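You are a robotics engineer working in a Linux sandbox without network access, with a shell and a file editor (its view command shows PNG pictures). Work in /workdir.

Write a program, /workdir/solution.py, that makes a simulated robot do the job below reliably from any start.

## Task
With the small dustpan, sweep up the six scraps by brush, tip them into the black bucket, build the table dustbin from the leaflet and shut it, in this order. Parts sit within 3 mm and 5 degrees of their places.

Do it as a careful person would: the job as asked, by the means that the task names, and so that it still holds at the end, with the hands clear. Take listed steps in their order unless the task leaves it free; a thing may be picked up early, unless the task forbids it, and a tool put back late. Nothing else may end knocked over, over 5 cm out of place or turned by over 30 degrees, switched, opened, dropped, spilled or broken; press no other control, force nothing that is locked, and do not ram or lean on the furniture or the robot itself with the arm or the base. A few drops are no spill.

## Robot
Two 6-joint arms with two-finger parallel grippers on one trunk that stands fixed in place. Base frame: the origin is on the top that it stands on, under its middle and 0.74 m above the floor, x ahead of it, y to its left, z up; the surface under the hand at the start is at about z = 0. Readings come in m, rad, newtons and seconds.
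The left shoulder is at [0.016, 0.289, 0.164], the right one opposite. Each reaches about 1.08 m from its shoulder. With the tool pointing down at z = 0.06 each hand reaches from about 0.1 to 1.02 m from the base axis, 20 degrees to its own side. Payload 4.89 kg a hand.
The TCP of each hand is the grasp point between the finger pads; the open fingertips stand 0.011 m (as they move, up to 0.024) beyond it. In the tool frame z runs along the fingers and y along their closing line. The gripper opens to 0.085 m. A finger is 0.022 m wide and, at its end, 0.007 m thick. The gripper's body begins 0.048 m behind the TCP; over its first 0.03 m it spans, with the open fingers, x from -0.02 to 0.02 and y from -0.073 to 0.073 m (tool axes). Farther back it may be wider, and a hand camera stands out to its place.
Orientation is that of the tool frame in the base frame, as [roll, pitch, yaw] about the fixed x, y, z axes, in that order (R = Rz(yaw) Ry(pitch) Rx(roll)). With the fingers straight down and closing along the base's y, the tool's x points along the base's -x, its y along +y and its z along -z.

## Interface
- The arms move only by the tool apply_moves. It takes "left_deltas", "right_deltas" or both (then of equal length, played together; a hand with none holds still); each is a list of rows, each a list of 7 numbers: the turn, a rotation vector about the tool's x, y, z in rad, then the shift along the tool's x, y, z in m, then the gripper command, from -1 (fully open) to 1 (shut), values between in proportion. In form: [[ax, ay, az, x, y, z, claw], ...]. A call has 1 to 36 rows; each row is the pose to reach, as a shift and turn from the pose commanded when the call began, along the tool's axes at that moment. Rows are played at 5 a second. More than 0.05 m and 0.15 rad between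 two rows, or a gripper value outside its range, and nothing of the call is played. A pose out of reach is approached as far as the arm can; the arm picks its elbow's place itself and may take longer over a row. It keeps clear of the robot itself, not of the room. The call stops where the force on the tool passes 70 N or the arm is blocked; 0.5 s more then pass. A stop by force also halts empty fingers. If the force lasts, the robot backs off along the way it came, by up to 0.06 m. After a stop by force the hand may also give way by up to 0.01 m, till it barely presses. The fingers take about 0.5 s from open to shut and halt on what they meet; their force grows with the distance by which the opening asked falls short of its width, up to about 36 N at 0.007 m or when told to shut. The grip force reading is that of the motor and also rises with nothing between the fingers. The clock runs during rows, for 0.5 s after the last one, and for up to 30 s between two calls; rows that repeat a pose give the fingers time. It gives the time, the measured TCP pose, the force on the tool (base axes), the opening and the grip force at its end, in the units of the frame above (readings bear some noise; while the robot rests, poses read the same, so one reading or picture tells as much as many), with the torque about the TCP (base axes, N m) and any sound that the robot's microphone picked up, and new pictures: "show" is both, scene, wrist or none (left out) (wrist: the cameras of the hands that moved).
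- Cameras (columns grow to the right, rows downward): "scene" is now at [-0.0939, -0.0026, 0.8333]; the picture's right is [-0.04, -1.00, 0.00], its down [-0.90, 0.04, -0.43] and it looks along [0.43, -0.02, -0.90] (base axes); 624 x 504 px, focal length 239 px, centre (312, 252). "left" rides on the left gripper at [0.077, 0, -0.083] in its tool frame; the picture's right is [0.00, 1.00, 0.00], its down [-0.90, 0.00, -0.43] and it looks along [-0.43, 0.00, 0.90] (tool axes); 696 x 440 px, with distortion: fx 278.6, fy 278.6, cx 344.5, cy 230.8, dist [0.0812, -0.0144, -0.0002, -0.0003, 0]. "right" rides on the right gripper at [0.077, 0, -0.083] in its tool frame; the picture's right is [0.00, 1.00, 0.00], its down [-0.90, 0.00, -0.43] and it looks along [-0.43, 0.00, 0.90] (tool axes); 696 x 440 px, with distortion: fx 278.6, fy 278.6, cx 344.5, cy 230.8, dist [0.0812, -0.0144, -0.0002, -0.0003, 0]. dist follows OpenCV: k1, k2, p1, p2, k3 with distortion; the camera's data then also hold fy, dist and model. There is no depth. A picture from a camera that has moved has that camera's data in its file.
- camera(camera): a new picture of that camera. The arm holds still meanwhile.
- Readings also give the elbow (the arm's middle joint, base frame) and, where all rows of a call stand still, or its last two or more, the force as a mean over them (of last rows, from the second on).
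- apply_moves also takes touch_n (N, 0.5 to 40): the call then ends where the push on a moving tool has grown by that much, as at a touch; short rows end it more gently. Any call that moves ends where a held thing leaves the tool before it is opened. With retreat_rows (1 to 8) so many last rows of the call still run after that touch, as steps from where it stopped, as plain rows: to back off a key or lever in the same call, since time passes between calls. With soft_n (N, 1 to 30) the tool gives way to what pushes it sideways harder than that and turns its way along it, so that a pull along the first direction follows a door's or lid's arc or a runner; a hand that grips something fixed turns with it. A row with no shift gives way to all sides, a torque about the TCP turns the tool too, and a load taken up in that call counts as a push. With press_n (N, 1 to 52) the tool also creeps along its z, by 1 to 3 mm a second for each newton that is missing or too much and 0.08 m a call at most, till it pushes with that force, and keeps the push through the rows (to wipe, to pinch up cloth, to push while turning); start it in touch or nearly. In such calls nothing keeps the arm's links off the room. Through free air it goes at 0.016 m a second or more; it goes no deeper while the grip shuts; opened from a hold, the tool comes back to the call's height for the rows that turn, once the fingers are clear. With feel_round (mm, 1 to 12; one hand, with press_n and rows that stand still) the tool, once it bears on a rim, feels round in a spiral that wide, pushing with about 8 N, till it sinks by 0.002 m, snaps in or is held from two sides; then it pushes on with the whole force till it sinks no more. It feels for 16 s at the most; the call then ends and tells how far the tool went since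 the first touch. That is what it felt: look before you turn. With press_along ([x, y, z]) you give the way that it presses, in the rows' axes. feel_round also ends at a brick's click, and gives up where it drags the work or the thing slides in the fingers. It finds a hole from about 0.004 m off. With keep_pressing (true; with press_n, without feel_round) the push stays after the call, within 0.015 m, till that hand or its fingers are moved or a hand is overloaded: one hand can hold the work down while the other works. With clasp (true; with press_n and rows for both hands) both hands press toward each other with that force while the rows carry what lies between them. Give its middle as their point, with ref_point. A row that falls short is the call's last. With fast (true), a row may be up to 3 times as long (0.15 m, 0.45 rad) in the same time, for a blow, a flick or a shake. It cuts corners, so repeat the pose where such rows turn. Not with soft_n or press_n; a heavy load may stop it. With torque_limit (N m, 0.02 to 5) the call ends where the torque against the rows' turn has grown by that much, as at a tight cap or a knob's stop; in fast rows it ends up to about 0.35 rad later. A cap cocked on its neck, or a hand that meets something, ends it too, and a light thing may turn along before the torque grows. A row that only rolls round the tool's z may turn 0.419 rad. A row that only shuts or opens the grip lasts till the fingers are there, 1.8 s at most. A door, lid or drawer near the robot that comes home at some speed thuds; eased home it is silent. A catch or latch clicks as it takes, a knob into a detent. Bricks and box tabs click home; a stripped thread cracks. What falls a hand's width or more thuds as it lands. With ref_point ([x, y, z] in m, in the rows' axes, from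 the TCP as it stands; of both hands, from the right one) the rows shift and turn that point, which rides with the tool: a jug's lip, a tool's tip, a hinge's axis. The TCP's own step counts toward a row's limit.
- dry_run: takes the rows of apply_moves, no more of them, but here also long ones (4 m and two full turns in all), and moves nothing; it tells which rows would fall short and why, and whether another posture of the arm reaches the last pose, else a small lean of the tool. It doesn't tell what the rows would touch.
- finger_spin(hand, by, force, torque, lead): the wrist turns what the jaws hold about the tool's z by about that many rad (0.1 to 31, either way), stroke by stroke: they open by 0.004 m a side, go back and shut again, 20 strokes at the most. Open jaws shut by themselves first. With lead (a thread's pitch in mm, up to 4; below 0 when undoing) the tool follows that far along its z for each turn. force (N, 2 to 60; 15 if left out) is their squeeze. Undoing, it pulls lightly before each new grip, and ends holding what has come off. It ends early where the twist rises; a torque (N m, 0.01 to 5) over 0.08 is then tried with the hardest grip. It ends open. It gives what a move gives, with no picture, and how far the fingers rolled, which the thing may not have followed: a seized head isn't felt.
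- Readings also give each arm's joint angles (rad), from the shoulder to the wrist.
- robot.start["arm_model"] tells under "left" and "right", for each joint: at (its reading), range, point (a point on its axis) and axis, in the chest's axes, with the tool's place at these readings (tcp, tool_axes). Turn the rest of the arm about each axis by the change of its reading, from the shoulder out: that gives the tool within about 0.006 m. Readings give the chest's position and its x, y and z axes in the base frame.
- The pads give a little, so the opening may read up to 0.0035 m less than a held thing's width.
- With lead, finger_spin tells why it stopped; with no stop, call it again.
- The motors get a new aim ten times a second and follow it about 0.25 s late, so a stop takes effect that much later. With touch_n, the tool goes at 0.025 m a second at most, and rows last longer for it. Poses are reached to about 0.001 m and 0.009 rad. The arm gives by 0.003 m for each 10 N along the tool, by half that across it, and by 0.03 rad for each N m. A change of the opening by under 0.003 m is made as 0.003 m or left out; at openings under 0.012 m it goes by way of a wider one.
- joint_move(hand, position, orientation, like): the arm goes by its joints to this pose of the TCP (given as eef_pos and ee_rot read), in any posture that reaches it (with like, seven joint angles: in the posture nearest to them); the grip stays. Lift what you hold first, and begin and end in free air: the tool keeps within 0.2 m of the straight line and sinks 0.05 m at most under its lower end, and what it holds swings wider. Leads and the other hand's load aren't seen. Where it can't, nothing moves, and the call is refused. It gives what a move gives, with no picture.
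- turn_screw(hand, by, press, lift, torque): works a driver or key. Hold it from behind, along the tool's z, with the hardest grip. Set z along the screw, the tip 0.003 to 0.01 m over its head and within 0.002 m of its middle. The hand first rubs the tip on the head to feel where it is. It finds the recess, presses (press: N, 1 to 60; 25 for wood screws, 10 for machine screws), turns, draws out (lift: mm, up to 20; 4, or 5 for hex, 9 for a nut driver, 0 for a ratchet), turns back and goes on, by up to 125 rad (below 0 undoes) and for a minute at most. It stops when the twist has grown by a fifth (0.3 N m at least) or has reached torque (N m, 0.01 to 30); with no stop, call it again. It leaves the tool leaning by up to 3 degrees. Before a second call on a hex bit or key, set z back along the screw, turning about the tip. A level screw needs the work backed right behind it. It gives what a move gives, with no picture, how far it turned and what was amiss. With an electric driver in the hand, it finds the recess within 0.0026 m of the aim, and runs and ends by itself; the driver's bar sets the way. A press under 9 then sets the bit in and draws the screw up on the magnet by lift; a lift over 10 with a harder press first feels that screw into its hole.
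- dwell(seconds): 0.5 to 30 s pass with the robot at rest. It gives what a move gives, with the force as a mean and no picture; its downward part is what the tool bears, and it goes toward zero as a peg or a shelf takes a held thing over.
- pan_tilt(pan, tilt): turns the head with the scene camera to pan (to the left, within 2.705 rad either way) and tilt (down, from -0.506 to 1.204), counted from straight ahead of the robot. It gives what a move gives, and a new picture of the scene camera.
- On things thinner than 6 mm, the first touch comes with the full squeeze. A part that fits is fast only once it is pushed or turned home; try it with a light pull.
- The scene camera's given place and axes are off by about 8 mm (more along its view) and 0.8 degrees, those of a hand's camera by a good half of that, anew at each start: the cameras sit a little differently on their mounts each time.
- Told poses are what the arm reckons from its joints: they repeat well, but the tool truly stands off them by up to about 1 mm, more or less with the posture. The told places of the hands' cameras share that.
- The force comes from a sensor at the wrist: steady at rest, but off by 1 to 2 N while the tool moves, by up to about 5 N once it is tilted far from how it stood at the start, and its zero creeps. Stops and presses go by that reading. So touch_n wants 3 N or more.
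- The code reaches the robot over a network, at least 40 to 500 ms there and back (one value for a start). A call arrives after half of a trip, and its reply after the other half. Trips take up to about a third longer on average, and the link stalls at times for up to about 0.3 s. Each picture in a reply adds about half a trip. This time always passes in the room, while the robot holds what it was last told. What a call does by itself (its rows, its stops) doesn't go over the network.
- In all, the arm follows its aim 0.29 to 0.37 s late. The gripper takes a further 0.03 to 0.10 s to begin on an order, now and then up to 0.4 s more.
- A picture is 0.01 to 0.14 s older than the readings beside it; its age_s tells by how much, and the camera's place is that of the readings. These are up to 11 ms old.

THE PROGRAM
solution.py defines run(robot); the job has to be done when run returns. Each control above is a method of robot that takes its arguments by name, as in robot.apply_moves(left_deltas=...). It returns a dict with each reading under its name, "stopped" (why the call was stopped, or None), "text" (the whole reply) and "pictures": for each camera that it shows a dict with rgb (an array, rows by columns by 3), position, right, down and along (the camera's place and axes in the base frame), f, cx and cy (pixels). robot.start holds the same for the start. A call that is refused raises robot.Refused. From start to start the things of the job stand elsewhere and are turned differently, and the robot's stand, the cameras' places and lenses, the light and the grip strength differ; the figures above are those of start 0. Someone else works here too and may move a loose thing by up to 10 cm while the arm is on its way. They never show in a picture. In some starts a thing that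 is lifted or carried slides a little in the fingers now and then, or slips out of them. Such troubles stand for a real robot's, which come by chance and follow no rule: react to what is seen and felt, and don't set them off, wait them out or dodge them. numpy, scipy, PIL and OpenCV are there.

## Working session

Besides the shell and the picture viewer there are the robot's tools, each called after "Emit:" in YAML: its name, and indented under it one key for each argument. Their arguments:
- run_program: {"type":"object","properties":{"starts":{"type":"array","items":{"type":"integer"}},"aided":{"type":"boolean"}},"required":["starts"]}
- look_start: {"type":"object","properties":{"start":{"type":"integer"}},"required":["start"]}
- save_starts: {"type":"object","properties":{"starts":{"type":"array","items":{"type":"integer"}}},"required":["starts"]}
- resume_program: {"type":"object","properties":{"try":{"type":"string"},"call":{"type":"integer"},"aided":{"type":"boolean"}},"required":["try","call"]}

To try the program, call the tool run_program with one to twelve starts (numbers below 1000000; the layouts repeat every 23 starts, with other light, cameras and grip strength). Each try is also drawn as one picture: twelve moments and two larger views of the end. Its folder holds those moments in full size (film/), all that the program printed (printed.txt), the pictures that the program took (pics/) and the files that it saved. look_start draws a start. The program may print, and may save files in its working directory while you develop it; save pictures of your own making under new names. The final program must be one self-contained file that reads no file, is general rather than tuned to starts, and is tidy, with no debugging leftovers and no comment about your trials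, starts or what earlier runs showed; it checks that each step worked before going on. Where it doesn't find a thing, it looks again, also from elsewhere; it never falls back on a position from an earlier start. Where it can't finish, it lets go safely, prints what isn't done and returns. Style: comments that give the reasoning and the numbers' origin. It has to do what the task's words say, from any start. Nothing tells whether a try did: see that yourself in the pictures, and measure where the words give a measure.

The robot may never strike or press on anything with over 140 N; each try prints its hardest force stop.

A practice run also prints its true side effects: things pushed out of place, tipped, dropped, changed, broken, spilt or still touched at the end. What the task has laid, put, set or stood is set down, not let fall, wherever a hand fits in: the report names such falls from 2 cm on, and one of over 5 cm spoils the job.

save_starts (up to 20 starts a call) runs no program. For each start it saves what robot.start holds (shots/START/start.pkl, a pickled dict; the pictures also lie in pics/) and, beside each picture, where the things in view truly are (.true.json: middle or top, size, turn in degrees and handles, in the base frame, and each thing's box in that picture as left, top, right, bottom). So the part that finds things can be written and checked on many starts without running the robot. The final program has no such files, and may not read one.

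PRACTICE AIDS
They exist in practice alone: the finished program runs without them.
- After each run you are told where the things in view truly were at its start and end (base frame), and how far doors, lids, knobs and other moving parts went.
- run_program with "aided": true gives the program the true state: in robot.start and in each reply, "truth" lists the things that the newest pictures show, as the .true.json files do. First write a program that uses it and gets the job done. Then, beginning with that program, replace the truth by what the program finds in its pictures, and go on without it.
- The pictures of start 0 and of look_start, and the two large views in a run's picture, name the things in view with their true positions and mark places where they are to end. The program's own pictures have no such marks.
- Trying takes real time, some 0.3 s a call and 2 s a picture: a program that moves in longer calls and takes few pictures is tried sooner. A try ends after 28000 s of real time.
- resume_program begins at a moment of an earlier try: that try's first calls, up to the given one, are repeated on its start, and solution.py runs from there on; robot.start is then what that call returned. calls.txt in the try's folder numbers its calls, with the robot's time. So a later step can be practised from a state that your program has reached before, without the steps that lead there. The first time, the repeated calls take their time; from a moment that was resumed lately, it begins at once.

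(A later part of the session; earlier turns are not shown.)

```bash
cd /workdir && cat src/64_handler.py
```

```text
# ---------------------------------------------------------------------------------------
# Taking things up and putting them down.
# ---------------------------------------------------------------------------------------

# The poses that a thing is to go through, whether it is let go at the last one, and a cost.
Track = collections.namedtuple("Track", "poses lets_go cost")
Way = collections.namedtuple("Way", "cost hand grasp track")
BACK = 0.07          # from how far a hand comes along its fingers, and looks first
LETTING_GO = 0.007   # by how much the fingers open to let go
HOVER = 0.025        # how far over its seat's rim a thing waits while the hand looks
DETOUR = 2.0         # the cost of setting a thing down on the way, to take it anew
# A held thing as it was last made sure of: its pose in the tool frame, its traced edges, and which way was down.
Seen = collections.namedtuple("Seen", "hold trace down")
# Doubts about a held thing, with y along the closing line and z pointing down: as it is gripped
# and still stands, and while it stays so in the fingers.
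GRIPPED, STILL = (0.001, 0.0005, 0.0002, 0.003, 0.003, 0.015), (0.0003, 0.0005, 0.0003, 0.02, 0.02, 0.005)
# A thing that slides goes some 4 mm downward; a large one droops as well. With z pointing down:
# how far to suppose it gone, and the doubt about that.
SLID, DROOPED = (0.003, (0.0005, 0.0005, 0.002, 0.04, 0.03, 0.02)), (0.0015, (0.001, 0.0007, 0.003, 0.05, 0.06, 0.02))
# After a miss a thing is tried a little aside and turned: first along the tool's x, where a picture errs most.
ASIDE = np.array([(0, 0, 0), (1, 0, 0), (-1, 0, 0), (0, 1, 0), (0, -1, 0),
                  (1, 1, 1), (-1, -1, -1), (1, -1, -1), (-1, 1, 1)]) * (1.3 * MM, 1.3 * MM, 0.7 * DEG)


def lowering(goal, entry=0.0, cost=0.0):
    """The track straight down to a goal, for a thing that meets its seat this far above it."""
    return Track([shift(z=height) @ goal for height in (entry + HOVER, entry / 2 + 0.008, 0)], True, cost)


class Handler(Watcher):
    """Chooses hand and grasp for each purpose. Where none will do, it first clears away what
    is in the way, or sets the thing down elsewhere to take it anew."""

    def __init__(self, robot):
        super().__init__(robot)
        self.reserved = {}      # places that must stay free, as lists of twins of things
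        self.grasp = {hand: None for hand in HANDS}
        self.seen = {hand: None for hand in HANDS}
        self.origin = {hand: None for hand in HANDS}      # where a hand's load was taken from
        self.homes = {}         # where the tools stood before the robot took them

    def costs(self, thing, hand, grasps, track, coming=False):
        """What it costs to hold a thing by each of these grasps along a track; infinite where
        the robot has no room. A hand that is coming is opened wider than one that lets go."""
        if not grasps:
            return np.zeros(0)
        poses, widths, openings = (np.array(column) for column in list(zip(*grasps))[:3])
        trials = [(pose, 0, widths) for pose in track.poses]
        if track.lets_go:
            trials = [(track.poses[-1], back, openings if coming else widths + LETTING_GO)
                      for back in (0, 0.012, 0.035, BACK)] + trials
        least, alive, things = np.full(len(grasps), 0.005), np.arange(len(grasps)), self.others(thing)
        for pose, back, _ in trials:
            alive = alive[joints(hand, pose @ poses[alive] @ shift(z=-back))[1] > 0] if len(alive) else alive
        for pose, back, gaps in trials:
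            if len(alive):
                tools = pose @ poses[alive] @ shift(z=-back)
                # The low shoulder must also keep off the thing itself.
                centres, radii = arm_balls(hand, tools, joints(hand, tools)[0])
                own = distance_to([thing.twin(pose)], centres[:, LOWER_ARM], 0.09) - radii[LOWER_ARM] - 0.015
                slack = np.minimum(self.slack(hand, tools, gaps[alive], things, WORK).min(1), own.min(1))
                least[alive] = np.minimum(least[alive], slack)
                alive = alive[slack > 0]
        tools = track.poses[-1] @ poses[alive]
        costs = np.full(len(grasps), np.inf)
        costs[alive] = (track.cost + 0.8 * lean_of(tools) ** 2 + 80 * (0.005 - least[alive])
                        + norm(tools[:, :3, 3] - SHOULDER * MIRROR[hand]) ** 2)
        return costs

    def holds(self, thing, tracks, coming=False):
        """For each empty hand, the grasps that suit one of the tracks."""
        found = {}
        for hand in HANDS:
            grasps = [] if self.load[hand] else grasps_of(thing.name)
            costs = np.min([self.costs(thing, hand, grasps, track, coming) for track in tracks], 0)
            found[hand] = [grasps[i] for i in np.flatnonzero(np.isfinite(costs))]
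        return found

    def ways(self, thing, tracks, whim=0.0):
        """The ways to take a thing from where it is along one of the tracks, the best first.
        With a whim, chance has a say, so that a way that failed is not tried over and over."""
        ways = []
        for hand, grasps in self.holds(thing, [lowering(thing.pose)], coming=True).items():
            taking = self.costs(thing, hand, grasps, lowering(thing.pose), coming=True) + [grasp.cost for grasp in grasps]
            for track in tracks if grasps else ():
                costs = taking + self.costs(thing, hand, grasps, track) + whim * RANDOM.random(len(grasps))
                ways += [Way(costs[i], hand, grasps[i], track) for i in np.argsort(costs)[:3] if np.isfinite(costs[i])]
        return sorted(ways, key=lambda way: way.cost)

    def has_room(self, thing, hand, grasp, track):
        """Whether the other arm can keep out of the way while a hand takes a thing along a track."""
        load = apply(inverse(thing.pose @ grasp.pose), thing.points())
        busy = thinned(figure(hand, np.array(track.poses) @ grasp.pose, grasp.opening, load))
        return not self.in_the_way(OTHER[hand], busy) or bool(self.parkings(OTHER[hand], busy))

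    def best_way(self, thing, tracks, whim=0.0):
        """The best way for which there is room, and a route from the thing to the track; or None."""
        here = lowering(thing.pose)
        for way in self.ways(thing, tracks, whim)[:8]:
            _, hand, grasp, track = way
            if self.has_room(thing, hand, grasp, track) and self.has_room(thing, hand, grasp, here) and self.route(
                    hand, here.poses[0] @ grasp.pose, track.poses[0] @ grasp.pose, grasp.width, self.others(thing),
                    apply(inverse(thing.pose @ grasp.pose), thing.points())):
                return way
        return None

    def effort(self, thing, tracks):
        """The cost of taking a thing along one of the tracks, if need be after a detour."""
        if way := self.best_way(thing, tracks):
            return way.cost
        for hand, track in itertools.product(HANDS, tracks):
            costs = self.costs(thing, hand, grasps_of(thing.name), track)
            if np.isfinite(costs.min()) and self.has_room(thing, hand, grasps_of(thing.name)[costs.argmin()], track):
                return 1 + DETOUR + costs.min()
        return np.inf

    @contextlib.contextmanager
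    def supposing(self, moved=(), gone=()):
        """For planning: some things stand at other poses for the time being, and some are gone."""
        things, poses = self.things, [(thing, thing.pose.copy()) for thing, _ in moved]
        self.things = self.others(*gone)
        try:
            for thing, pose in moved:
                thing.put(pose)
            yield
        finally:
            self.things = things
            for thing, pose in poses:
                thing.put(pose)

    def blockers(self, thing, test):
        """The fewest loose things that have to go for a test to succeed; none, if that would not help."""
        found = sorted((other for other in self.others(thing) if other.loose), key=lambda other: -other.shape.radius)
        for other in [None] + found:
            fewer = [blocker for blocker in found if blocker is not other]
            with self.supposing(gone=fewer):
                if test():
                    found = fewer
                elif other is None:
                    return []
        return found

    def free_places(self, thing, rests=None, near=None, count=8):
        """Poses, the best first, in which a thing would stand well clear of the others and of the
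        places kept free: so many for each of its rests and eight headings."""
        cell, near = 0.01, thing.middle() if near is None else near
        spots = np.moveaxis(np.mgrid[-0.1:0.8:cell, -0.75:0.75:cell, 0:1][..., 0], 0, -1)
        room = np.minimum(-outside(*(np.abs(apply(inverse(self.table.pose), spots)[..., :2]) - (0.38, 0.62)).transpose(2, 0, 1)),
                          from_feet(spots) - 0.06)
        for other in self.in_sight(thing) + [twin for twins in self.reserved.values() for twin in twins]:
            # A hand needs more room beside a tall thing.
            room = np.minimum(room, other.room(spots) - 0.2 * min(other.shape.high[2], 0.15))
        # Close to an arm's base, only the other arm can reach a thing.
        remote = norm(spots - near) + 3 * np.maximum(0.2 - from_feet(spots), 0)
        places, reach = [], math.ceil(thing.shape.radius / cell) + 1
        for rest, eighth in itertools.product(rests or [self.attitude(thing)], range(-3, 5)):
            turned = turn(z=yaw_of(thing.pose @ inverse(rest)) + eighth * math.pi / 4) @ rest
            outline = np.rint(apply(turned, thing.shape.skin)[:, 1::-1] / cell).astype("i4") + reach
            covered = cv2.fillConvexPoly(np.zeros((2 * reach + 1,) * 2, "u1"), cv2.convexHull(outline), 1)
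            spare = ndimage.minimum_filter(room, footprint=covered, mode="constant")
            cost = np.where(spare > 0.008, remote + 8 * np.maximum(0.05 - spare, 0) + 0.01 * abs(eighth), np.inf)
            for _ in range(count):
                best = np.unravel_index(cost.argmin(), cost.shape)
                if np.isfinite(cost[best]):
                    places.append((cost[best], shift(*spots[best]) @ turned))
                    cost[norm(spots - spots[best]) < 0.07] = np.inf
        return [pose for _, pose in sorted(places, key=lambda place: place[0])]

    def attitude(self, thing):
        """The thing's attitude of rest that is nearest to how it lies or hangs."""
        return max(KINDS[thing.name].rests, key=lambda rest: rest[2, :3] @ thing.pose[2, :3])

    def stage(self, thing, tracks, starts, ends, hops=3):
        """Where to set a thing down with one of the first grasps, to take it along the tracks with one
        of the second. Failing that, places from which it can be brought to such a place."""
        found, onward = [], []
        for pose in self.free_places(thing, KINDS[thing.name].rests, near=np.array([0.33, 0.3 * thing.middle()[1], 0]), count=5):
            track = lowering(pose)
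            taking = min(self.costs(thing, hand, ends[hand], track, True).min(initial=np.inf) for hand in HANDS)
            if np.isfinite(taking):
                onward.append(track._replace(cost=taking))
                putting = min(self.costs(thing, hand, starts[hand], track).min(initial=np.inf) for hand in HANDS)
                if np.isfinite(putting):
                    found.append(track._replace(cost=putting + taking + norm(pose[:2, 3] - thing.pose[:2, 3])))
            if len(found) >= 16:
                break

        def leading_on(stages, count):
            def leads_on(stage):
                with self.supposing([(thing, stage.poses[-1])]):
                    return self.best_way(thing, tracks)
            return list(itertools.islice(filter(leads_on, stages), count))

        if stages := leading_on(sorted(found, key=lambda stage: stage.cost), 4):
            return stages
        # The three best places in each attitude stand for all of them.
        attitudes = collections.defaultdict(list)
        for stage in sorted(onward, key=lambda stage: stage.cost) if hops > 1 else ():
            attitudes[tuple(stage.poses[-1][2, :3].round(1))].append(stage)
        onward = [stage for stages in attitudes.values() for stage in leading_on(stages[:8], 3)]
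        return onward and self.stage(thing, onward, starts, self.holds(thing, onward), hops - 1)

    def take(self, thing, tracks, whim=0.0, depth=0):
        """Picks a thing up in a way that suits one of the tracks, and returns that way."""
        for _ in range(8):
            self.catch_up()
            if thing.name in TENONS and thing not in self.inspected:
                self.inspect(thing)
            if way := self.best_way(thing, tracks, whim):
                with contextlib.suppress(NoWay):
                    self.pick(thing, way)
                    return way
                whim += 0.5
                continue
            if depth > 2:
                break
            here = [lowering(thing.pose)]
            starts, ends = self.holds(thing, here, coming=True), self.holds(thing, tracks)
            if any(starts.values()) and any(ends.values()) and (stages := self.stage(thing, tracks, starts, ends)):
                self.bring(thing, stages, depth=3)
                continue
            blockers = self.blockers(thing, lambda: self.best_way(thing, tracks))
            if not any(starts.values()):
                blockers = blockers or self.blockers(thing, lambda: any(self.holds(thing, here, True).values()))
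            if not blockers:
                break
            self.reserved[thing] = [thing.twin(track.poses[-1]) for track in here + tracks[:1]]
            try:
                for blocker in blockers:
                    self.put_aside(blocker, depth + 1)
            finally:
                del self.reserved[thing]
        raise NoWay(f"no hand can take the {thing.name} as it is needed")

    def pick(self, thing, way):
        """Looks at the thing from just before it, and then grips and lifts it."""
        hand, grasp = way.hand, way.grasp
        self.travel(hand, thing.pose @ grasp.pose @ shift(z=-BACK), then=[thing.pose @ grasp.pose])
        self.grip(hand, grasp.opening)
        for _ in range(3):
            before = thing.pose.copy()
            if not self.follow_up(thing, [self.look(hand)], ON_TABLE):
                self.lose(thing)
                raise Trouble(f"the {thing.name} is not where it was")
            tool = thing.pose @ grasp.pose
            if self.slack(hand, line(tool @ shift(z=-BACK), tool, 0.01), grasp.opening, self.others(thing), WORK).min() < -0.003:
                raise Trouble(f"the {thing.name} lies too near another thing for this grasp")
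            if apart(before @ grasp.pose, tool)[0] < 0.003 and apart(before, thing.pose)[1] < 0.05:
                break
            self.glide(hand, tool @ shift(z=-BACK))
        self.glide(hand, tool @ shift(z=-0.04))
        touched = self.feel(hand, tool)
        if touched and apart(self.pose(hand), tool)[0] > 0.002:
            self.give_up_grip(hand, thing, grasp, "the fingers met something on their way to")
        # The pads give, so that the opening reads up to 3.5 mm less than the width.
        if not max(grasp.width - 0.0045, grasp.width / 3) < self.grip(hand, 0) < grasp.width + 0.003:
            self.give_up_grip(hand, thing, grasp, "the fingers did not close as they should on")
        # Closing centres the thing between the pads; across that it stays where it was.
        offset = (inverse(self.pose(hand)) @ tool)[:3, 3] * (1, 0, 1)
        if thing.name in ("pan", "brush") and thing not in self.homes:
            self.homes[thing] = thing.pose.copy()
            self.reserved[thing.name] = [thing.twin()]
        self.load[hand], self.hold[hand] = thing, shift(*offset) @ inverse(grasp.pose)
        self.grasp[hand], self.origin[hand] = grasp, thing.pose.copy()
        self.note_load(hand, self.look(hand))
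        self.glide(hand, shift(z=0.025) @ self.pose(hand), 0.15)
        self.check_load(hand, self.look(hand))

    def give_up_grip(self, hand, thing, grasp, reason):
        self.grip(hand, grasp.opening)
        self.glide(hand, self.pose(hand) @ shift(z=-BACK), 0.2)
        self.lose(thing)
        raise Trouble(f"{reason} the {thing.name}")

    def gripping(self, hand):
        return self.gap(hand) > max(self.grasp[hand].width - 0.0045, self.grasp[hand].width / 3)

    def pads(self, hand, down):
        """The frame between the pads, about which a held thing turns, with its z toward this direction of the tool frame."""
        return self.pose(hand) @ shift(z=tip_reach(self.gap(hand)) - 0.006) @ turn(y=math.atan2(down[0], down[2]))

    def note_load(self, hand, view):
        """Sees how a thing sits that is gripped but still stands, so that its height is known. One
        picture tells the distance of a small thing only to some 2 mm, but a change much more finely."""
        thing, tool = self.load[hand], self.pose(hand)
        thing.put(tool @ self.hold[hand])
        if self.follow_up(thing, [view], GRIPPED, self.pads(hand, -tool[2, :3])):
            self.hold[hand] = inverse(tool) @ thing.pose
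        self.seen[hand] = Seen(self.hold[hand], traced(thing, view, self.in_sight()), -tool[2, :3])

    def check_load(self, hand, view):
        """Compares a held thing with how it was seen before. That it has slid is believed only
        if that suits the picture clearly better."""
        thing, tool, seen = self.load[hand], self.pose(hand), self.seen[hand]
        if not self.gripping(hand):
            raise Trouble(f"the {thing.name} has slipped out of the fingers")
        if len(seen.trace[0]) < 15:      # too little of it shows
            return
        down = -tool[2, :3]
        frame = self.pads(hand, down + seen.down)
        drop, doubt = DROOPED if thing.shape.radius > 0.05 else SLID
        fits = []
        for drop, doubt in ((0, STILL), (drop, np.add(doubt, (0.0005 * norm(down - seen.down), 0, 0, 0, 0, 0)))):
            thing.put(shift(*drop * frame[:3, 2]) @ tool @ seen.hold)
            fits.append((fit(thing, [view], (), doubt, frame, trace=seen.trace)[0], inverse(tool) @ thing.pose))
        slid = fits[1][0] > fits[0][0] + 0.13
        share, hold = fits[int(slid)]
        if share >= THERE:
            self.hold[hand] = hold
        thing.put(tool @ self.hold[hand])
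        if share < THERE:
            raise Trouble(f"the {thing.name} is not seen in the fingers as it was gripped")
        if slid:
            self.seen[hand] = Seen(hold, seen.trace, down)

    def sight(self, view, base):
        """The pose of the bin as a picture has it. Each fit starts anew from the pose that several
        pictures gave; that the bin has been shoved is believed only if that suits the picture clearly better."""
        fits = []
        for doubt in (ON_BIN, ON_TABLE):
            with self.supposing([(base, base.pose)]):
                fits.append((*fit(base, [view], self.in_sight(), doubt), base.pose.copy()))
        (share, count, pose), (other_share, other_count, shoved) = fits
        if other_share * min(other_count, count) > (share + 0.12) * count:
            share, pose = other_share, shoved
            base.put(shoved)
        if share < 0.75 * THERE:      # from above, many of its edges are black on black
            self.lose(base)
            raise Trouble("the bin is not where it was")
        return pose

    def aim(self, hand, poses, base):
        """Holds the thing at the first of its poses, which count from the base if there is one, by
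        pictures that show both. Returns where those poses lie."""
        thing = self.load[hand]
        for _ in range(3):
            view = self.look(hand)
            self.check_load(hand, view)
            site = self.sight(view, base) if base else np.eye(4)
            distance, angle = apart(thing.pose, site @ poses[0])
            if distance < 0.004 and angle < 0.04:
                break
            self.glide(hand, site @ poses[0] @ inverse(self.hold[hand]))
        return site @ poses

    def put(self, hand, track, base=None, guide=None):
        """Lowers the held thing along a track and lets go once it rests. With a base, the track is
        one on it, and the guide is a loose part of the base over which the thing has to go first."""
        thing, poses = self.load[hand], (inverse(base.pose) if base else np.eye(4)) @ np.array(track.poses)
        self.travel(hand, track.poses[0] @ inverse(self.hold[hand]), then=[track.poses[-1] @ inverse(self.hold[hand])])
        # A roll has its least play along the fingers' closing line, and a clip has twice the play of the others.
        for x, y, yaw in ASIDE[:, [1, 0, 2]] if thing.name == "roll" else ASIDE * (1.6 if thing.name in TENONS else 1):
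            top, *_, goal = self.aim(hand, poses, base)
            rim = shift(z=-HOVER) @ top
            if guide:
                off = inverse(base.pose) @ guide.pose
                over = rim @ inverse(poses[0]) @ flat(*off[:2, 3], wrap(yaw_of(off), math.pi)) @ poses[0]
                way = [shift(z=0.006) @ over, shift(z=-0.004) @ over, shift(z=-0.006) @ rim]
            else:
                way = [shift(z=0.006) @ rim]
            beside = shift(*apply(turn(z=yaw_of(self.pose(hand) @ DOWN)), (x, y, 0))) @ flat(*goal[:2, 3], yaw) @ shift(*-goal[:2, 3])
            tools = beside @ np.array(way + [shift(z=-0.004) @ goal, shift(z=-0.01) @ goal]) @ inverse(self.hold[hand])
            self.glide(hand, tools[0], 0.2)
            if base:      # a second, short move takes out what the first one missed
                self.glide(hand, tools[0], 0.2)
            touched = any(self.feel(hand, tool, 0.002) for tool in tools[1:])
            seated = goal[2, 3] + (min(0.004, (rim - goal)[2, 3] - 0.002) if base else 0.006)
            if seated < thing.pose[2, 3] < rim[2, 3] - 0.002:      # it has glanced off the rim
                touched = any(self.feel(hand, tool, 0.002) for tool in tools[-2:])
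            if touched and thing.pose[2, 3] < seated:
                self.let_go(hand, goal)
                return
            self.glide(hand, shift(z=top[2, 3] - thing.pose[2, 3]) @ self.pose(hand), 0.2)
        raise Trouble(f"the {thing.name} does not go down into its place")

    def let_go(self, hand, goal):
        thing, self.load[hand] = self.load[hand], None
        # Fingers that bear on something would drag it as they open.
        self.play(hand, [shift(z=0.0005) @ self.pose(hand)])
        self.grip(hand, self.grasp[hand].width + LETTING_GO)
        self.follow(hand, np.array([self.pose(hand) @ shift(z=-back) for back in (0.015, BACK)]), 0.25)
        thing.put(goal)

    def bring(self, thing, tracks, depth=0):
        """Takes a thing to a place on the table, and sees that it stands there."""
        def once(whim):
            way = self.take(thing, tracks, whim, depth)
            self.put(way.hand, way.track)
            if not self.follow_up(thing, [self.look(way.hand)], ON_TABLE):
                self.lose(thing)
                raise Trouble(f"the {thing.name} did not stay where it was put")
        self.persist(once)

    def put_aside(self, thing, depth=0):
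        places = [pose for pose in self.free_places(thing, count=6) if apart(pose, thing.pose)[0] > 0.05]
        if not places:
            raise NoWay(f"there is no free place for the {thing.name}")
        self.bring(thing, [lowering(pose, cost=i / 40) for i, pose in enumerate(places[:32])], depth)

    def persist(self, step, tries=5):
        """Repeats a step until it works, emptying the hands in between."""
        dead_ends = 0
        for attempt in range(tries):
            try:
                return step(0.25 * attempt)
            except Trouble as trouble:
                print(f"Trouble: {trouble}.")
                self.empty_hands()
                dead_ends += isinstance(trouble, NoWay)
                if attempt == tries - 1 or dead_ends == 3:
                    raise

    def empty_hands(self):
        """Sets down what the hands hold; what they have lost is to be looked for."""
        for hand in HANDS:
            thing = self.load[hand]
            if thing and self.gripping(hand):
                self.set_down(hand)
            if thing:
                self.load[hand] = None
                thing.put(flat(*thing.middle()[:2], yaw_of(thing.pose)) @ self.attitude(thing))
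                self.lose(thing)

    def set_down(self, hand):
        """Lowers the held thing onto the table, if it can be where it was taken from."""
        thing, grasp = self.load[hand], self.grasp[hand]._replace(pose=inverse(self.hold[hand]))
        origin = self.origin[hand]
        on_table = apply(origin, thing.shape.skin)[:, 2].min() < 0.003
        for pose in [origin] * int(on_table) + self.free_places(thing, count=20):
            track = lowering(pose)
            if np.isfinite(self.costs(thing, hand, [grasp], track)[0]):
                with contextlib.suppress(NoWay):
                    self.travel(hand, track.poses[0] @ grasp.pose, then=[pose @ grasp.pose])
                    self.feel(hand, shift(z=-0.01) @ pose @ grasp.pose, 0.002)
                    return self.let_go(hand, pose)
        raise Stuck(f"there is no place to set the {thing.name} down")

    def put_back(self, tool):
        """Returns a tool to where it stood, if need be by way of another grasp."""
        tracks = [lowering(self.homes[tool] @ turn(z=yaw), cost=abs(yaw)) for yaw in (0, -0.2, 0.2)]
        for hand in HANDS:
            if self.load[hand] is tool:
                if np.isfinite(self.costs(tool, hand, [self.grasp[hand]], tracks[0])[0]):
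                    self.put(hand, tracks[0])
                    if not self.follow_up(tool, [self.look(hand)], ON_TABLE):
                        self.lose(tool)
                self.empty_hands()
        if tool in self.missing or not self.at_home(tool):
            self.bring(tool, tracks)

    def stow(self, tool):
        """A tool that cannot go back to its place just now can still do so at the end."""
        try:
            self.put_back(tool)
        except Trouble as trouble:
            print(f"Trouble: {trouble}.")
            self.empty_hands()

    def at_home(self, tool):
        """The task allows 5 cm and 30 degrees; half of that counts here."""
        return same_place(tool.name, tool.pose, self.homes[tool], 0.025, 15 * DEG)

    def tidy_up(self):
        for tool in self.homes:
            if not self.at_home(tool):
                self.put_back(tool)

    def stand_clear(self):
        """Ends with empty hands, well away from the work."""
        with contextlib.suppress(Trouble, Stuck):
            self.empty_hands()
        for hand in HANDS:
            with contextlib.suppress(Trouble):
                self.travel(hand, WAITING[hand])
```

```bash
cd /workdir && cat src/80_build.py src/90_run.py
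```

```text
# ---------------------------------------------------------------------------------------
# Building, in the order of the leaflet. Seats are poses in the plinth's frame, whose -y is
# the bin's front; the heights are those at which the parts come to rest.
# ---------------------------------------------------------------------------------------

FLOOR, LEDGE, SHELL_TOP, COLLAR_FOOT, CLIP_FOOT = 0.012, 0.046, 0.150, 0.140, 0.145
UNCLICKED = 0.001      # how much higher a part rests before it has clicked
COLLAR_TOP = COLLAR_FOOT + 0.03
# The spots on which the two hands press for each click. A part clicks only under a straight
# push, and the clips sit outside the bin's foot, so that the other hand must hold it down.
PRESS = {"shell": [[(side * 0.0635, 0, SHELL_TOP + UNCLICKED) for side in (-1, 1)],
                   [(0, side * 0.0535, SHELL_TOP + UNCLICKED) for side in (-1, 1)]],
         "collar": [[(side * 0.0595, 0, COLLAR_TOP + UNCLICKED) for side in (-1, 1)]],
         "hook": [[(-0.081, 0, CLIP_FOOT + 0.023), (0.0595, 0, COLLAR_TOP)]],
         "comb": [[(0.081, 0, CLIP_FOOT + 0.023), (-0.0595, 0, COLLAR_TOP)]],
         "label": [[(side * 0.003, -0.074, CLIP_FOOT + 0.023), (side * 0.0595, 0.005, COLLAR_TOP)] for side in (-1, 1)]}
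PUSHES = (5, 10, 15, 20, 25, 30)      # N a hand; the task gives 6 to 30 N for push fits


def finished_bin(site):
    """The outside of the finished bin, with its lid open, at this pose of the plinth."""
    collar, lid = Thing("collar", COLLAR, site @ shift(z=COLLAR_FOOT)), open_lid()
    lid.move(collar.pose)
    return [Thing("shell", SHELL, site @ shift(z=FLOOR)), collar, lid] + [
        Thing(name, KINDS[name].shape, site @ shift(z=CLIP_FOOT) @ frame) for name, frame in TENONS.items()]


def lid_strokes(site):
    """Tool paths on which the front edge of the shut fingertips leads the lid down, 95 mm from
    its hinge. They begin behind the open lid and end on the shut one."""
    hinge = site @ shift(z=COLLAR_FOOT) @ HINGE
    spots = [apply(turn(x=-angle), (0, -0.095, 0.001)) + (0, 0.011, 0) for angle in np.linspace(108, 0, 19) * DEG]
    return [np.array([hinge @ shift(*spot) @ turn(y=lean) @ turn(z=side * math.pi / 2) @ DOWN @ shift(z=-tip_reach(0)) for spot in spots])
            for lean in np.array([0, -15, 15]) * DEG for side in (-1, 1)]


class Builder(Sweeper):
    """Builds the bin and shuts it."""

    def __init__(self, robot):
        super().__init__(robot)
        self.clicked = []

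    def press_poses(self, name, site, things):
        """Poses in which the shut fingertips of both hands bear on a part's spots, or None. The hands
        lean apart by the same angle, so that their pushes cancel but for the downward part. To keep off
        the lid they may lean a little askew; the table's friction takes the twist of that."""
        best = (np.inf, None)
        for spots, order, lean, skew in itertools.product(PRESS[name], (1, -1), np.array([12, 18, 25]) * DEG, (0, -0.2, 0.2)):
            spots, options = apply(site, spots)[::order], []
            for hand, spot, away in zip(HANDS, spots, spots - spots[::-1]):
                leaning = flat(*spot[:2], math.atan2(away[1], away[0]) + skew, spot[2]) @ turn(y=lean) @ DOWN
                poses = np.array([leaning @ turn(z=roll) @ shift(z=-tip_reach(0)) for roll in np.arange(4) * math.pi / 2])
                free = np.min([self.slack(hand, poses @ shift(z=-back), 0, things, WORK).min(1) for back in (0.008, 0.04)], 0) > 0
                # Shut, the fingertips are 22 by 14 mm; they bear best with their long side across the lean.
                options.append([(0.3 * (i % 2 == 0) + 0.05 * abs(joints(hand, poses)[0][i, 5]), poses[i], figure(hand, poses[i:i + 1], 0)[0])
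                                for i in np.flatnonzero(free)])
            for left, right in itertools.product(*options):
                gap = ball_gaps(left[2], right[2])
                cost = left[0] + right[0] + 2 * lean + 5 * abs(skew) + 20 * max(0.07 - gap, 0)
                if gap > ARMS_APART + 0.003 and cost < best[0]:
                    best = (cost, {"left": left[1], "right": right[1]})
        return best[1]

    def lid_stroke(self, site, things):
        """A hand and its path for shutting the lid, or None."""
        for path, hand in itertools.product(lid_strokes(site), HANDS):
            poses = np.concatenate([[shift(z=0.04) @ path[0]], path[:-1], [shift(z=0.05) @ path[-1]]])
            if self.slack(hand, poses, 0, [thing for thing in things if thing.name != "lid"], WORK).min() > 0:
                return hand, path
        return None

    def choose_site(self):
        """A pose for the plinth at which both hands can work on the bin, and the loose things that
        lie too near it. Best is the middle of the table, with the bin's front toward the robot."""
        plinth = self.named("plinth")
        outline = np.mgrid[-0.065:0.066:0.01, -0.055:0.056:0.01, 0:1].T.reshape(-1, 3)
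        sites = [(-0.8, plinth.pose @ turn(z=flip)) for flip in FLIPS] + [
            (0, flat(x, y, yaw * DEG)) for x in np.arange(0.2, 0.39, 0.02) for y in np.arange(-0.12, 0.13, 0.02) for yaw in (-90, -70, -110)]
        ranked = []
        for cost, site in sites:
            # The parts that go on after the shell must still be within reach beside it.
            near = [thing for thing in self.in_sight(plinth) if thing.room(apply(site, outline)).min()
                    < (0.05 if thing.name in TENONS else 0.008 if thing.name in ("roll", "pod", "lid") else 0.025)]
            near = [thing for thing in near if thing.name != "lid"]
            # The shoulders swing 0.22 m round the arms' columns, at the height of the bin.
            between = all(norm(site[:2, 3] - (SHOULDER * MIRROR[hand])[:2]) > 0.35 for hand in HANDS)
            if between and all(thing.loose for thing in near):
                cost += 4 * norm(site[:2, 3] - (0.29, 0)) + 0.8 * wrap(yaw_of(site) + math.pi / 2) ** 2
                ranked.append((cost + sum(0.6 + 3 * thing.shape.radius for thing in near), site, near))
        for _, site, near in sorted(ranked, key=lambda entry: entry[0])[:60]:
            fixed = [thing for thing in self.things if not thing.loose and thing.name != "lid"]
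            whole = finished_bin(site)
            if self.lid_stroke(site, fixed + whole) and all(
                    self.press_poses(name, site, fixed + (whole[:1] if name == "shell" else whole)) for name in PRESS):
                return site, near
        raise NoWay("there is no place at which both hands can build the bin")

    def lay_plinth(self):
        self.catch_up()
        plinth = self.named("plinth")
        site, near = self.choose_site()
        self.reserved["bin"] = [Thing("site", Shape([Prism(200, 180, 0, 150)]), site)]
        for thing in near:
            self.put_aside(thing)
        if not same_place("plinth", plinth.pose, site, 0.005, 0.1):
            self.bring(plinth, [lowering(site @ turn(z=flip)) for flip in FLIPS])
        plinth.pose = min((plinth.pose @ turn(z=flip) for flip in FLIPS), key=lambda pose: apart(pose, site)[1])
        plinth.loose = False

    def seat(self, thing, seats, entry, shorts=(0,), play=0.003, guide=None):
        """Puts a part on the bin, at any of its seats, and sees that it lies there. It meets its seat
        at the entry height; where the fingers have no room it is let go one of the shorts above it."""
        plinth = self.named("plinth")

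        def tracks():
            return [lowering(plinth.pose @ shift(z=short) @ seat, entry - short, 100 * short) for seat in seats for short in shorts]

        def once(whim):
            # A part that slipped out over its seat may have dropped right into it.
            over_seat = norm((thing.middle() - apply(plinth.pose @ seats[0], thing.shape.middle))[:2]) < 0.03
            if thing in self.missing and over_seat and self.sits(thing, seats[0], play):
                return
            self.catch_up()
            planned = tracks()
            way = self.take(thing, planned, whim)
            chosen, self.heard = [track is way.track for track in planned].index(True), ""
            self.put(way.hand, tracks()[chosen], plinth, guide and self.named(guide))
            if not self.sits(thing, seats[chosen // len(shorts)], play, way.hand):
                raise Trouble(f"the {thing.name} does not sit in its place")

        if thing.loose:
            self.persist(once)
            plinth.riders.append(thing)
            thing.loose = False

    def sits(self, thing, seat, play, hand=None):
        """Whether a part lies within the play (and the task's 5 degrees) of its seat, as seen from three
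        sides; the first may be that of the hand which let it go. The same pictures fix the bin's pose anew."""
        plinth, tilt = self.named("plinth"), min(0.004 / thing.shape.radius, 0.15)
        thing.put(plinth.pose @ seat)
        views = [self.look(hand)] if hand else []
        views += self.look_at(thing.middle(), 0.2, 3 - len(views))
        self.missing = [other for other in self.missing if other not in (thing, plinth)]
        if not self.follow_up(plinth, views, ON_TABLE):
            self.lose(plinth)
        fits = []
        for doubt in ((0.002, 0.002, 0, 0, 0, tilt / 2), (0.004, 0.004, 0.004, tilt, tilt, tilt)):
            thing.put(plinth.pose @ seat)
            fits.append((fit(thing, views, self.in_sight(), doubt)[0], thing.pose.copy()))
        # That it lies askew is believed only if that suits the pictures clearly better.
        share, pose = fits[int(fits[1][0] > fits[0][0] + 0.15)]
        thing.put(pose)
        if share < THERE:
            self.lose(thing)
        if thing in self.missing or not same_place(thing.name, thing.pose, plinth.pose @ seat, play, 5 * DEG):
            return False
        if thing.name in PRESS:      # these have no play, so their seat is known better than a picture tells
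            thing.put(plinth.pose @ seat)
        return True

    def press(self, name):
        """Presses on a part's spots with both hands, harder step by step, until it clicks."""
        poses = self.press_poses(name, self.named("plinth").pose, self.things)
        if not poses:
            raise NoWay(f"the hands have no room to press the {name}")
        first, second = RANDOM.permutation(HANDS)
        for hand in (first, second):
            self.grip(hand, 0)
            self.travel(hand, poses[hand] @ shift(z=-0.04), then=[poses[hand]], other_stays=hand == second)
        for hand in HANDS:
            self.feel(hand, poses[hand] @ shift(z=-0.005), force=3)
        try:
            for push in PUSHES:
                self.send({hand: np.tile(np.eye(4), (8, 1, 1)) for hand in HANDS}, press_n=push)
                if "snap" in self.heard:
                    break
        finally:
            # Both let go together, or the one that stayed might tip the bin.
            self.send({hand: np.array([shift(z=-back) for back in (0.004, 0.012, 0.025, 0.045)]) for hand in HANDS})

    def click(self, thing):
        def once(_):
            if "snap" not in self.heard:
                self.press(thing.name)
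            if "snap" not in self.heard:
                self.follow_up(self.named("plinth"), self.look_at(thing.middle(), 0.25), ON_TABLE)
                raise Trouble(f"the {thing.name} does not click")
        if thing in self.clicked:
            return
        self.persist(once, 3)
        self.clicked.append(thing)
        thing.move(shift(z=-UNCLICKED))
        if "pop" in self.heard and thing.name != "shell":
            # A joint below has come apart; a push on the collar shuts both that there are.
            self.heard = ""
            self.press("collar")

    def lay_rolls(self):
        # The right pocket is filled first, with the roll that lies farther right, or with the one that is in it already.
        rolls = sorted((thing for thing in self.things if thing.name == "roll"), key=lambda roll: (roll.loose, roll.middle()[1]))
        places = sorted((-POCKET * MM, POCKET * MM), key=lambda x: apply(self.named("plinth").pose, (x, 0, 0))[1])
        for roll, x in zip(rolls, places):
            self.seat(roll, [flat(x, 0, flip, FLOOR + 0.0125) @ turn(y=rolled) @ shift(z=-0.0125)
                             for flip in FLIPS for rolled in np.array([0, -30, 30]) * DEG], 0.01, (0, 0.004))

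    def lay_pod(self):
        self.seat(self.named("pod"), [flat(0, 0, yaw, FLOOR) for yaw in np.arange(0, 360, 30) * DEG], 0.01)

    def fit_shell(self):
        self.seat(self.named("shell"), [flat(0, 0, flip, FLOOR + UNCLICKED) for flip in FLIPS], 0.01)
        self.click(self.named("shell"))

    def hang_bucket(self):
        # The bucket can slide 3 mm in the shell, but hoop and collar go over it only if it is near the middle.
        self.seat(self.named("bucket"), [flat(0, 0, flip, LEDGE) for flip in FLIPS], SHELL_TOP - LEDGE, play=0.0025)

    def lay_hoop(self):
        # The inner finger would meet the bucket's rim, 2 mm below the hoop's top, before the hoop is down.
        self.seat(self.named("hoop"), [flat(0, 0, flip, SHELL_TOP) for flip in FLIPS], 0.01, (0.0075, 0.0085), guide="bucket")

    def fit_collar(self):
        self.seat(self.named("collar"), [shift(z=COLLAR_FOOT + UNCLICKED)], 0.021, guide="hoop")
        self.click(self.named("collar"))

    def fit_clip(self, name):
        self.seat(self.named(name), [shift(z=CLIP_FOOT + UNCLICKED) @ TENONS[name]], 0.015, (0.0015, 0.004))
        self.click(self.named(name))

    def shut_lid(self, whim):
        plinth, lid = self.named("plinth"), self.named("lid")
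        if not self.follow_up(plinth, self.look_at(lid.pose[:3, 3], 0.28), ON_TABLE):
            self.find(plinth)
        stroke = self.lid_stroke(plinth.pose, self.things)
        if not stroke:
            raise NoWay("no hand has room to shut the lid")
        hand, path = stroke
        self.grip(hand, 0)
        self.travel(hand, shift(z=0.04) @ path[0], then=path)
        self.feel(hand, path[0])
        self.play(hand, lines(path[:-1], 0.005), touch_n=10)
        self.feel(hand, shift(z=-0.003) @ path[-1], 0.002, 4 + 8 * whim)
        self.glide(hand, shift(z=0.06) @ self.pose(hand))
        # Of all its angles, the lid is taken to stand at the one that suits the pictures best.
        hinge = self.named("collar").pose @ HINGE
        lid.put(hinge)
        views, fits = self.look_at(lid.middle(), 0.25, 2, (50,)), []
        for angle in np.arange(0, 100, 8) * DEG:
            lid.put(hinge @ turn(x=-angle))
            fits.append((fit(lid, views, self.in_sight(), (0.001, 0.001, 0.001, 0.05, 0, 0), hinge)[0], lid.pose.copy()))
        lid.put(max(fits, key=lambda entry: entry[0])[1])
        if apart(lid.pose, hinge)[1] > 4 * DEG:
            raise Trouble("the lid still stands open")


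def steps_of(job):
    return {"find the things": job.survey,
            "sweep the scraps into the bucket": job.sweep,
            "lay the plinth": lambda: job.persist(lambda _: job.lay_plinth()),
            "lay the rolls in": job.lay_rolls,
            "lay the pod in": job.lay_pod,
            "click the shell on": job.fit_shell,
            "hang the bucket in": job.hang_bucket,
            "lay the hoop on": job.lay_hoop,
            "click the collar on": job.fit_collar,
            **{f"click the {name} on": functools.partial(job.fit_clip, name) for name in TENONS},
            "shut the lid": lambda: job.persist(job.shut_lid, 3),
            "put the tools back": job.tidy_up}


def run(robot):
    job = Builder(robot)
    steps = steps_of(job)
    try:
        for what, step in list(steps.items()):
            job.persist(lambda _: step(), 2)
            del steps[what]
    except Exception as trouble:      # whatever it was, the hands have to let go safely
        print(f"Stopped: {trouble}. Not done: {'; '.join(steps)}.")
    job.stand_clear()
```

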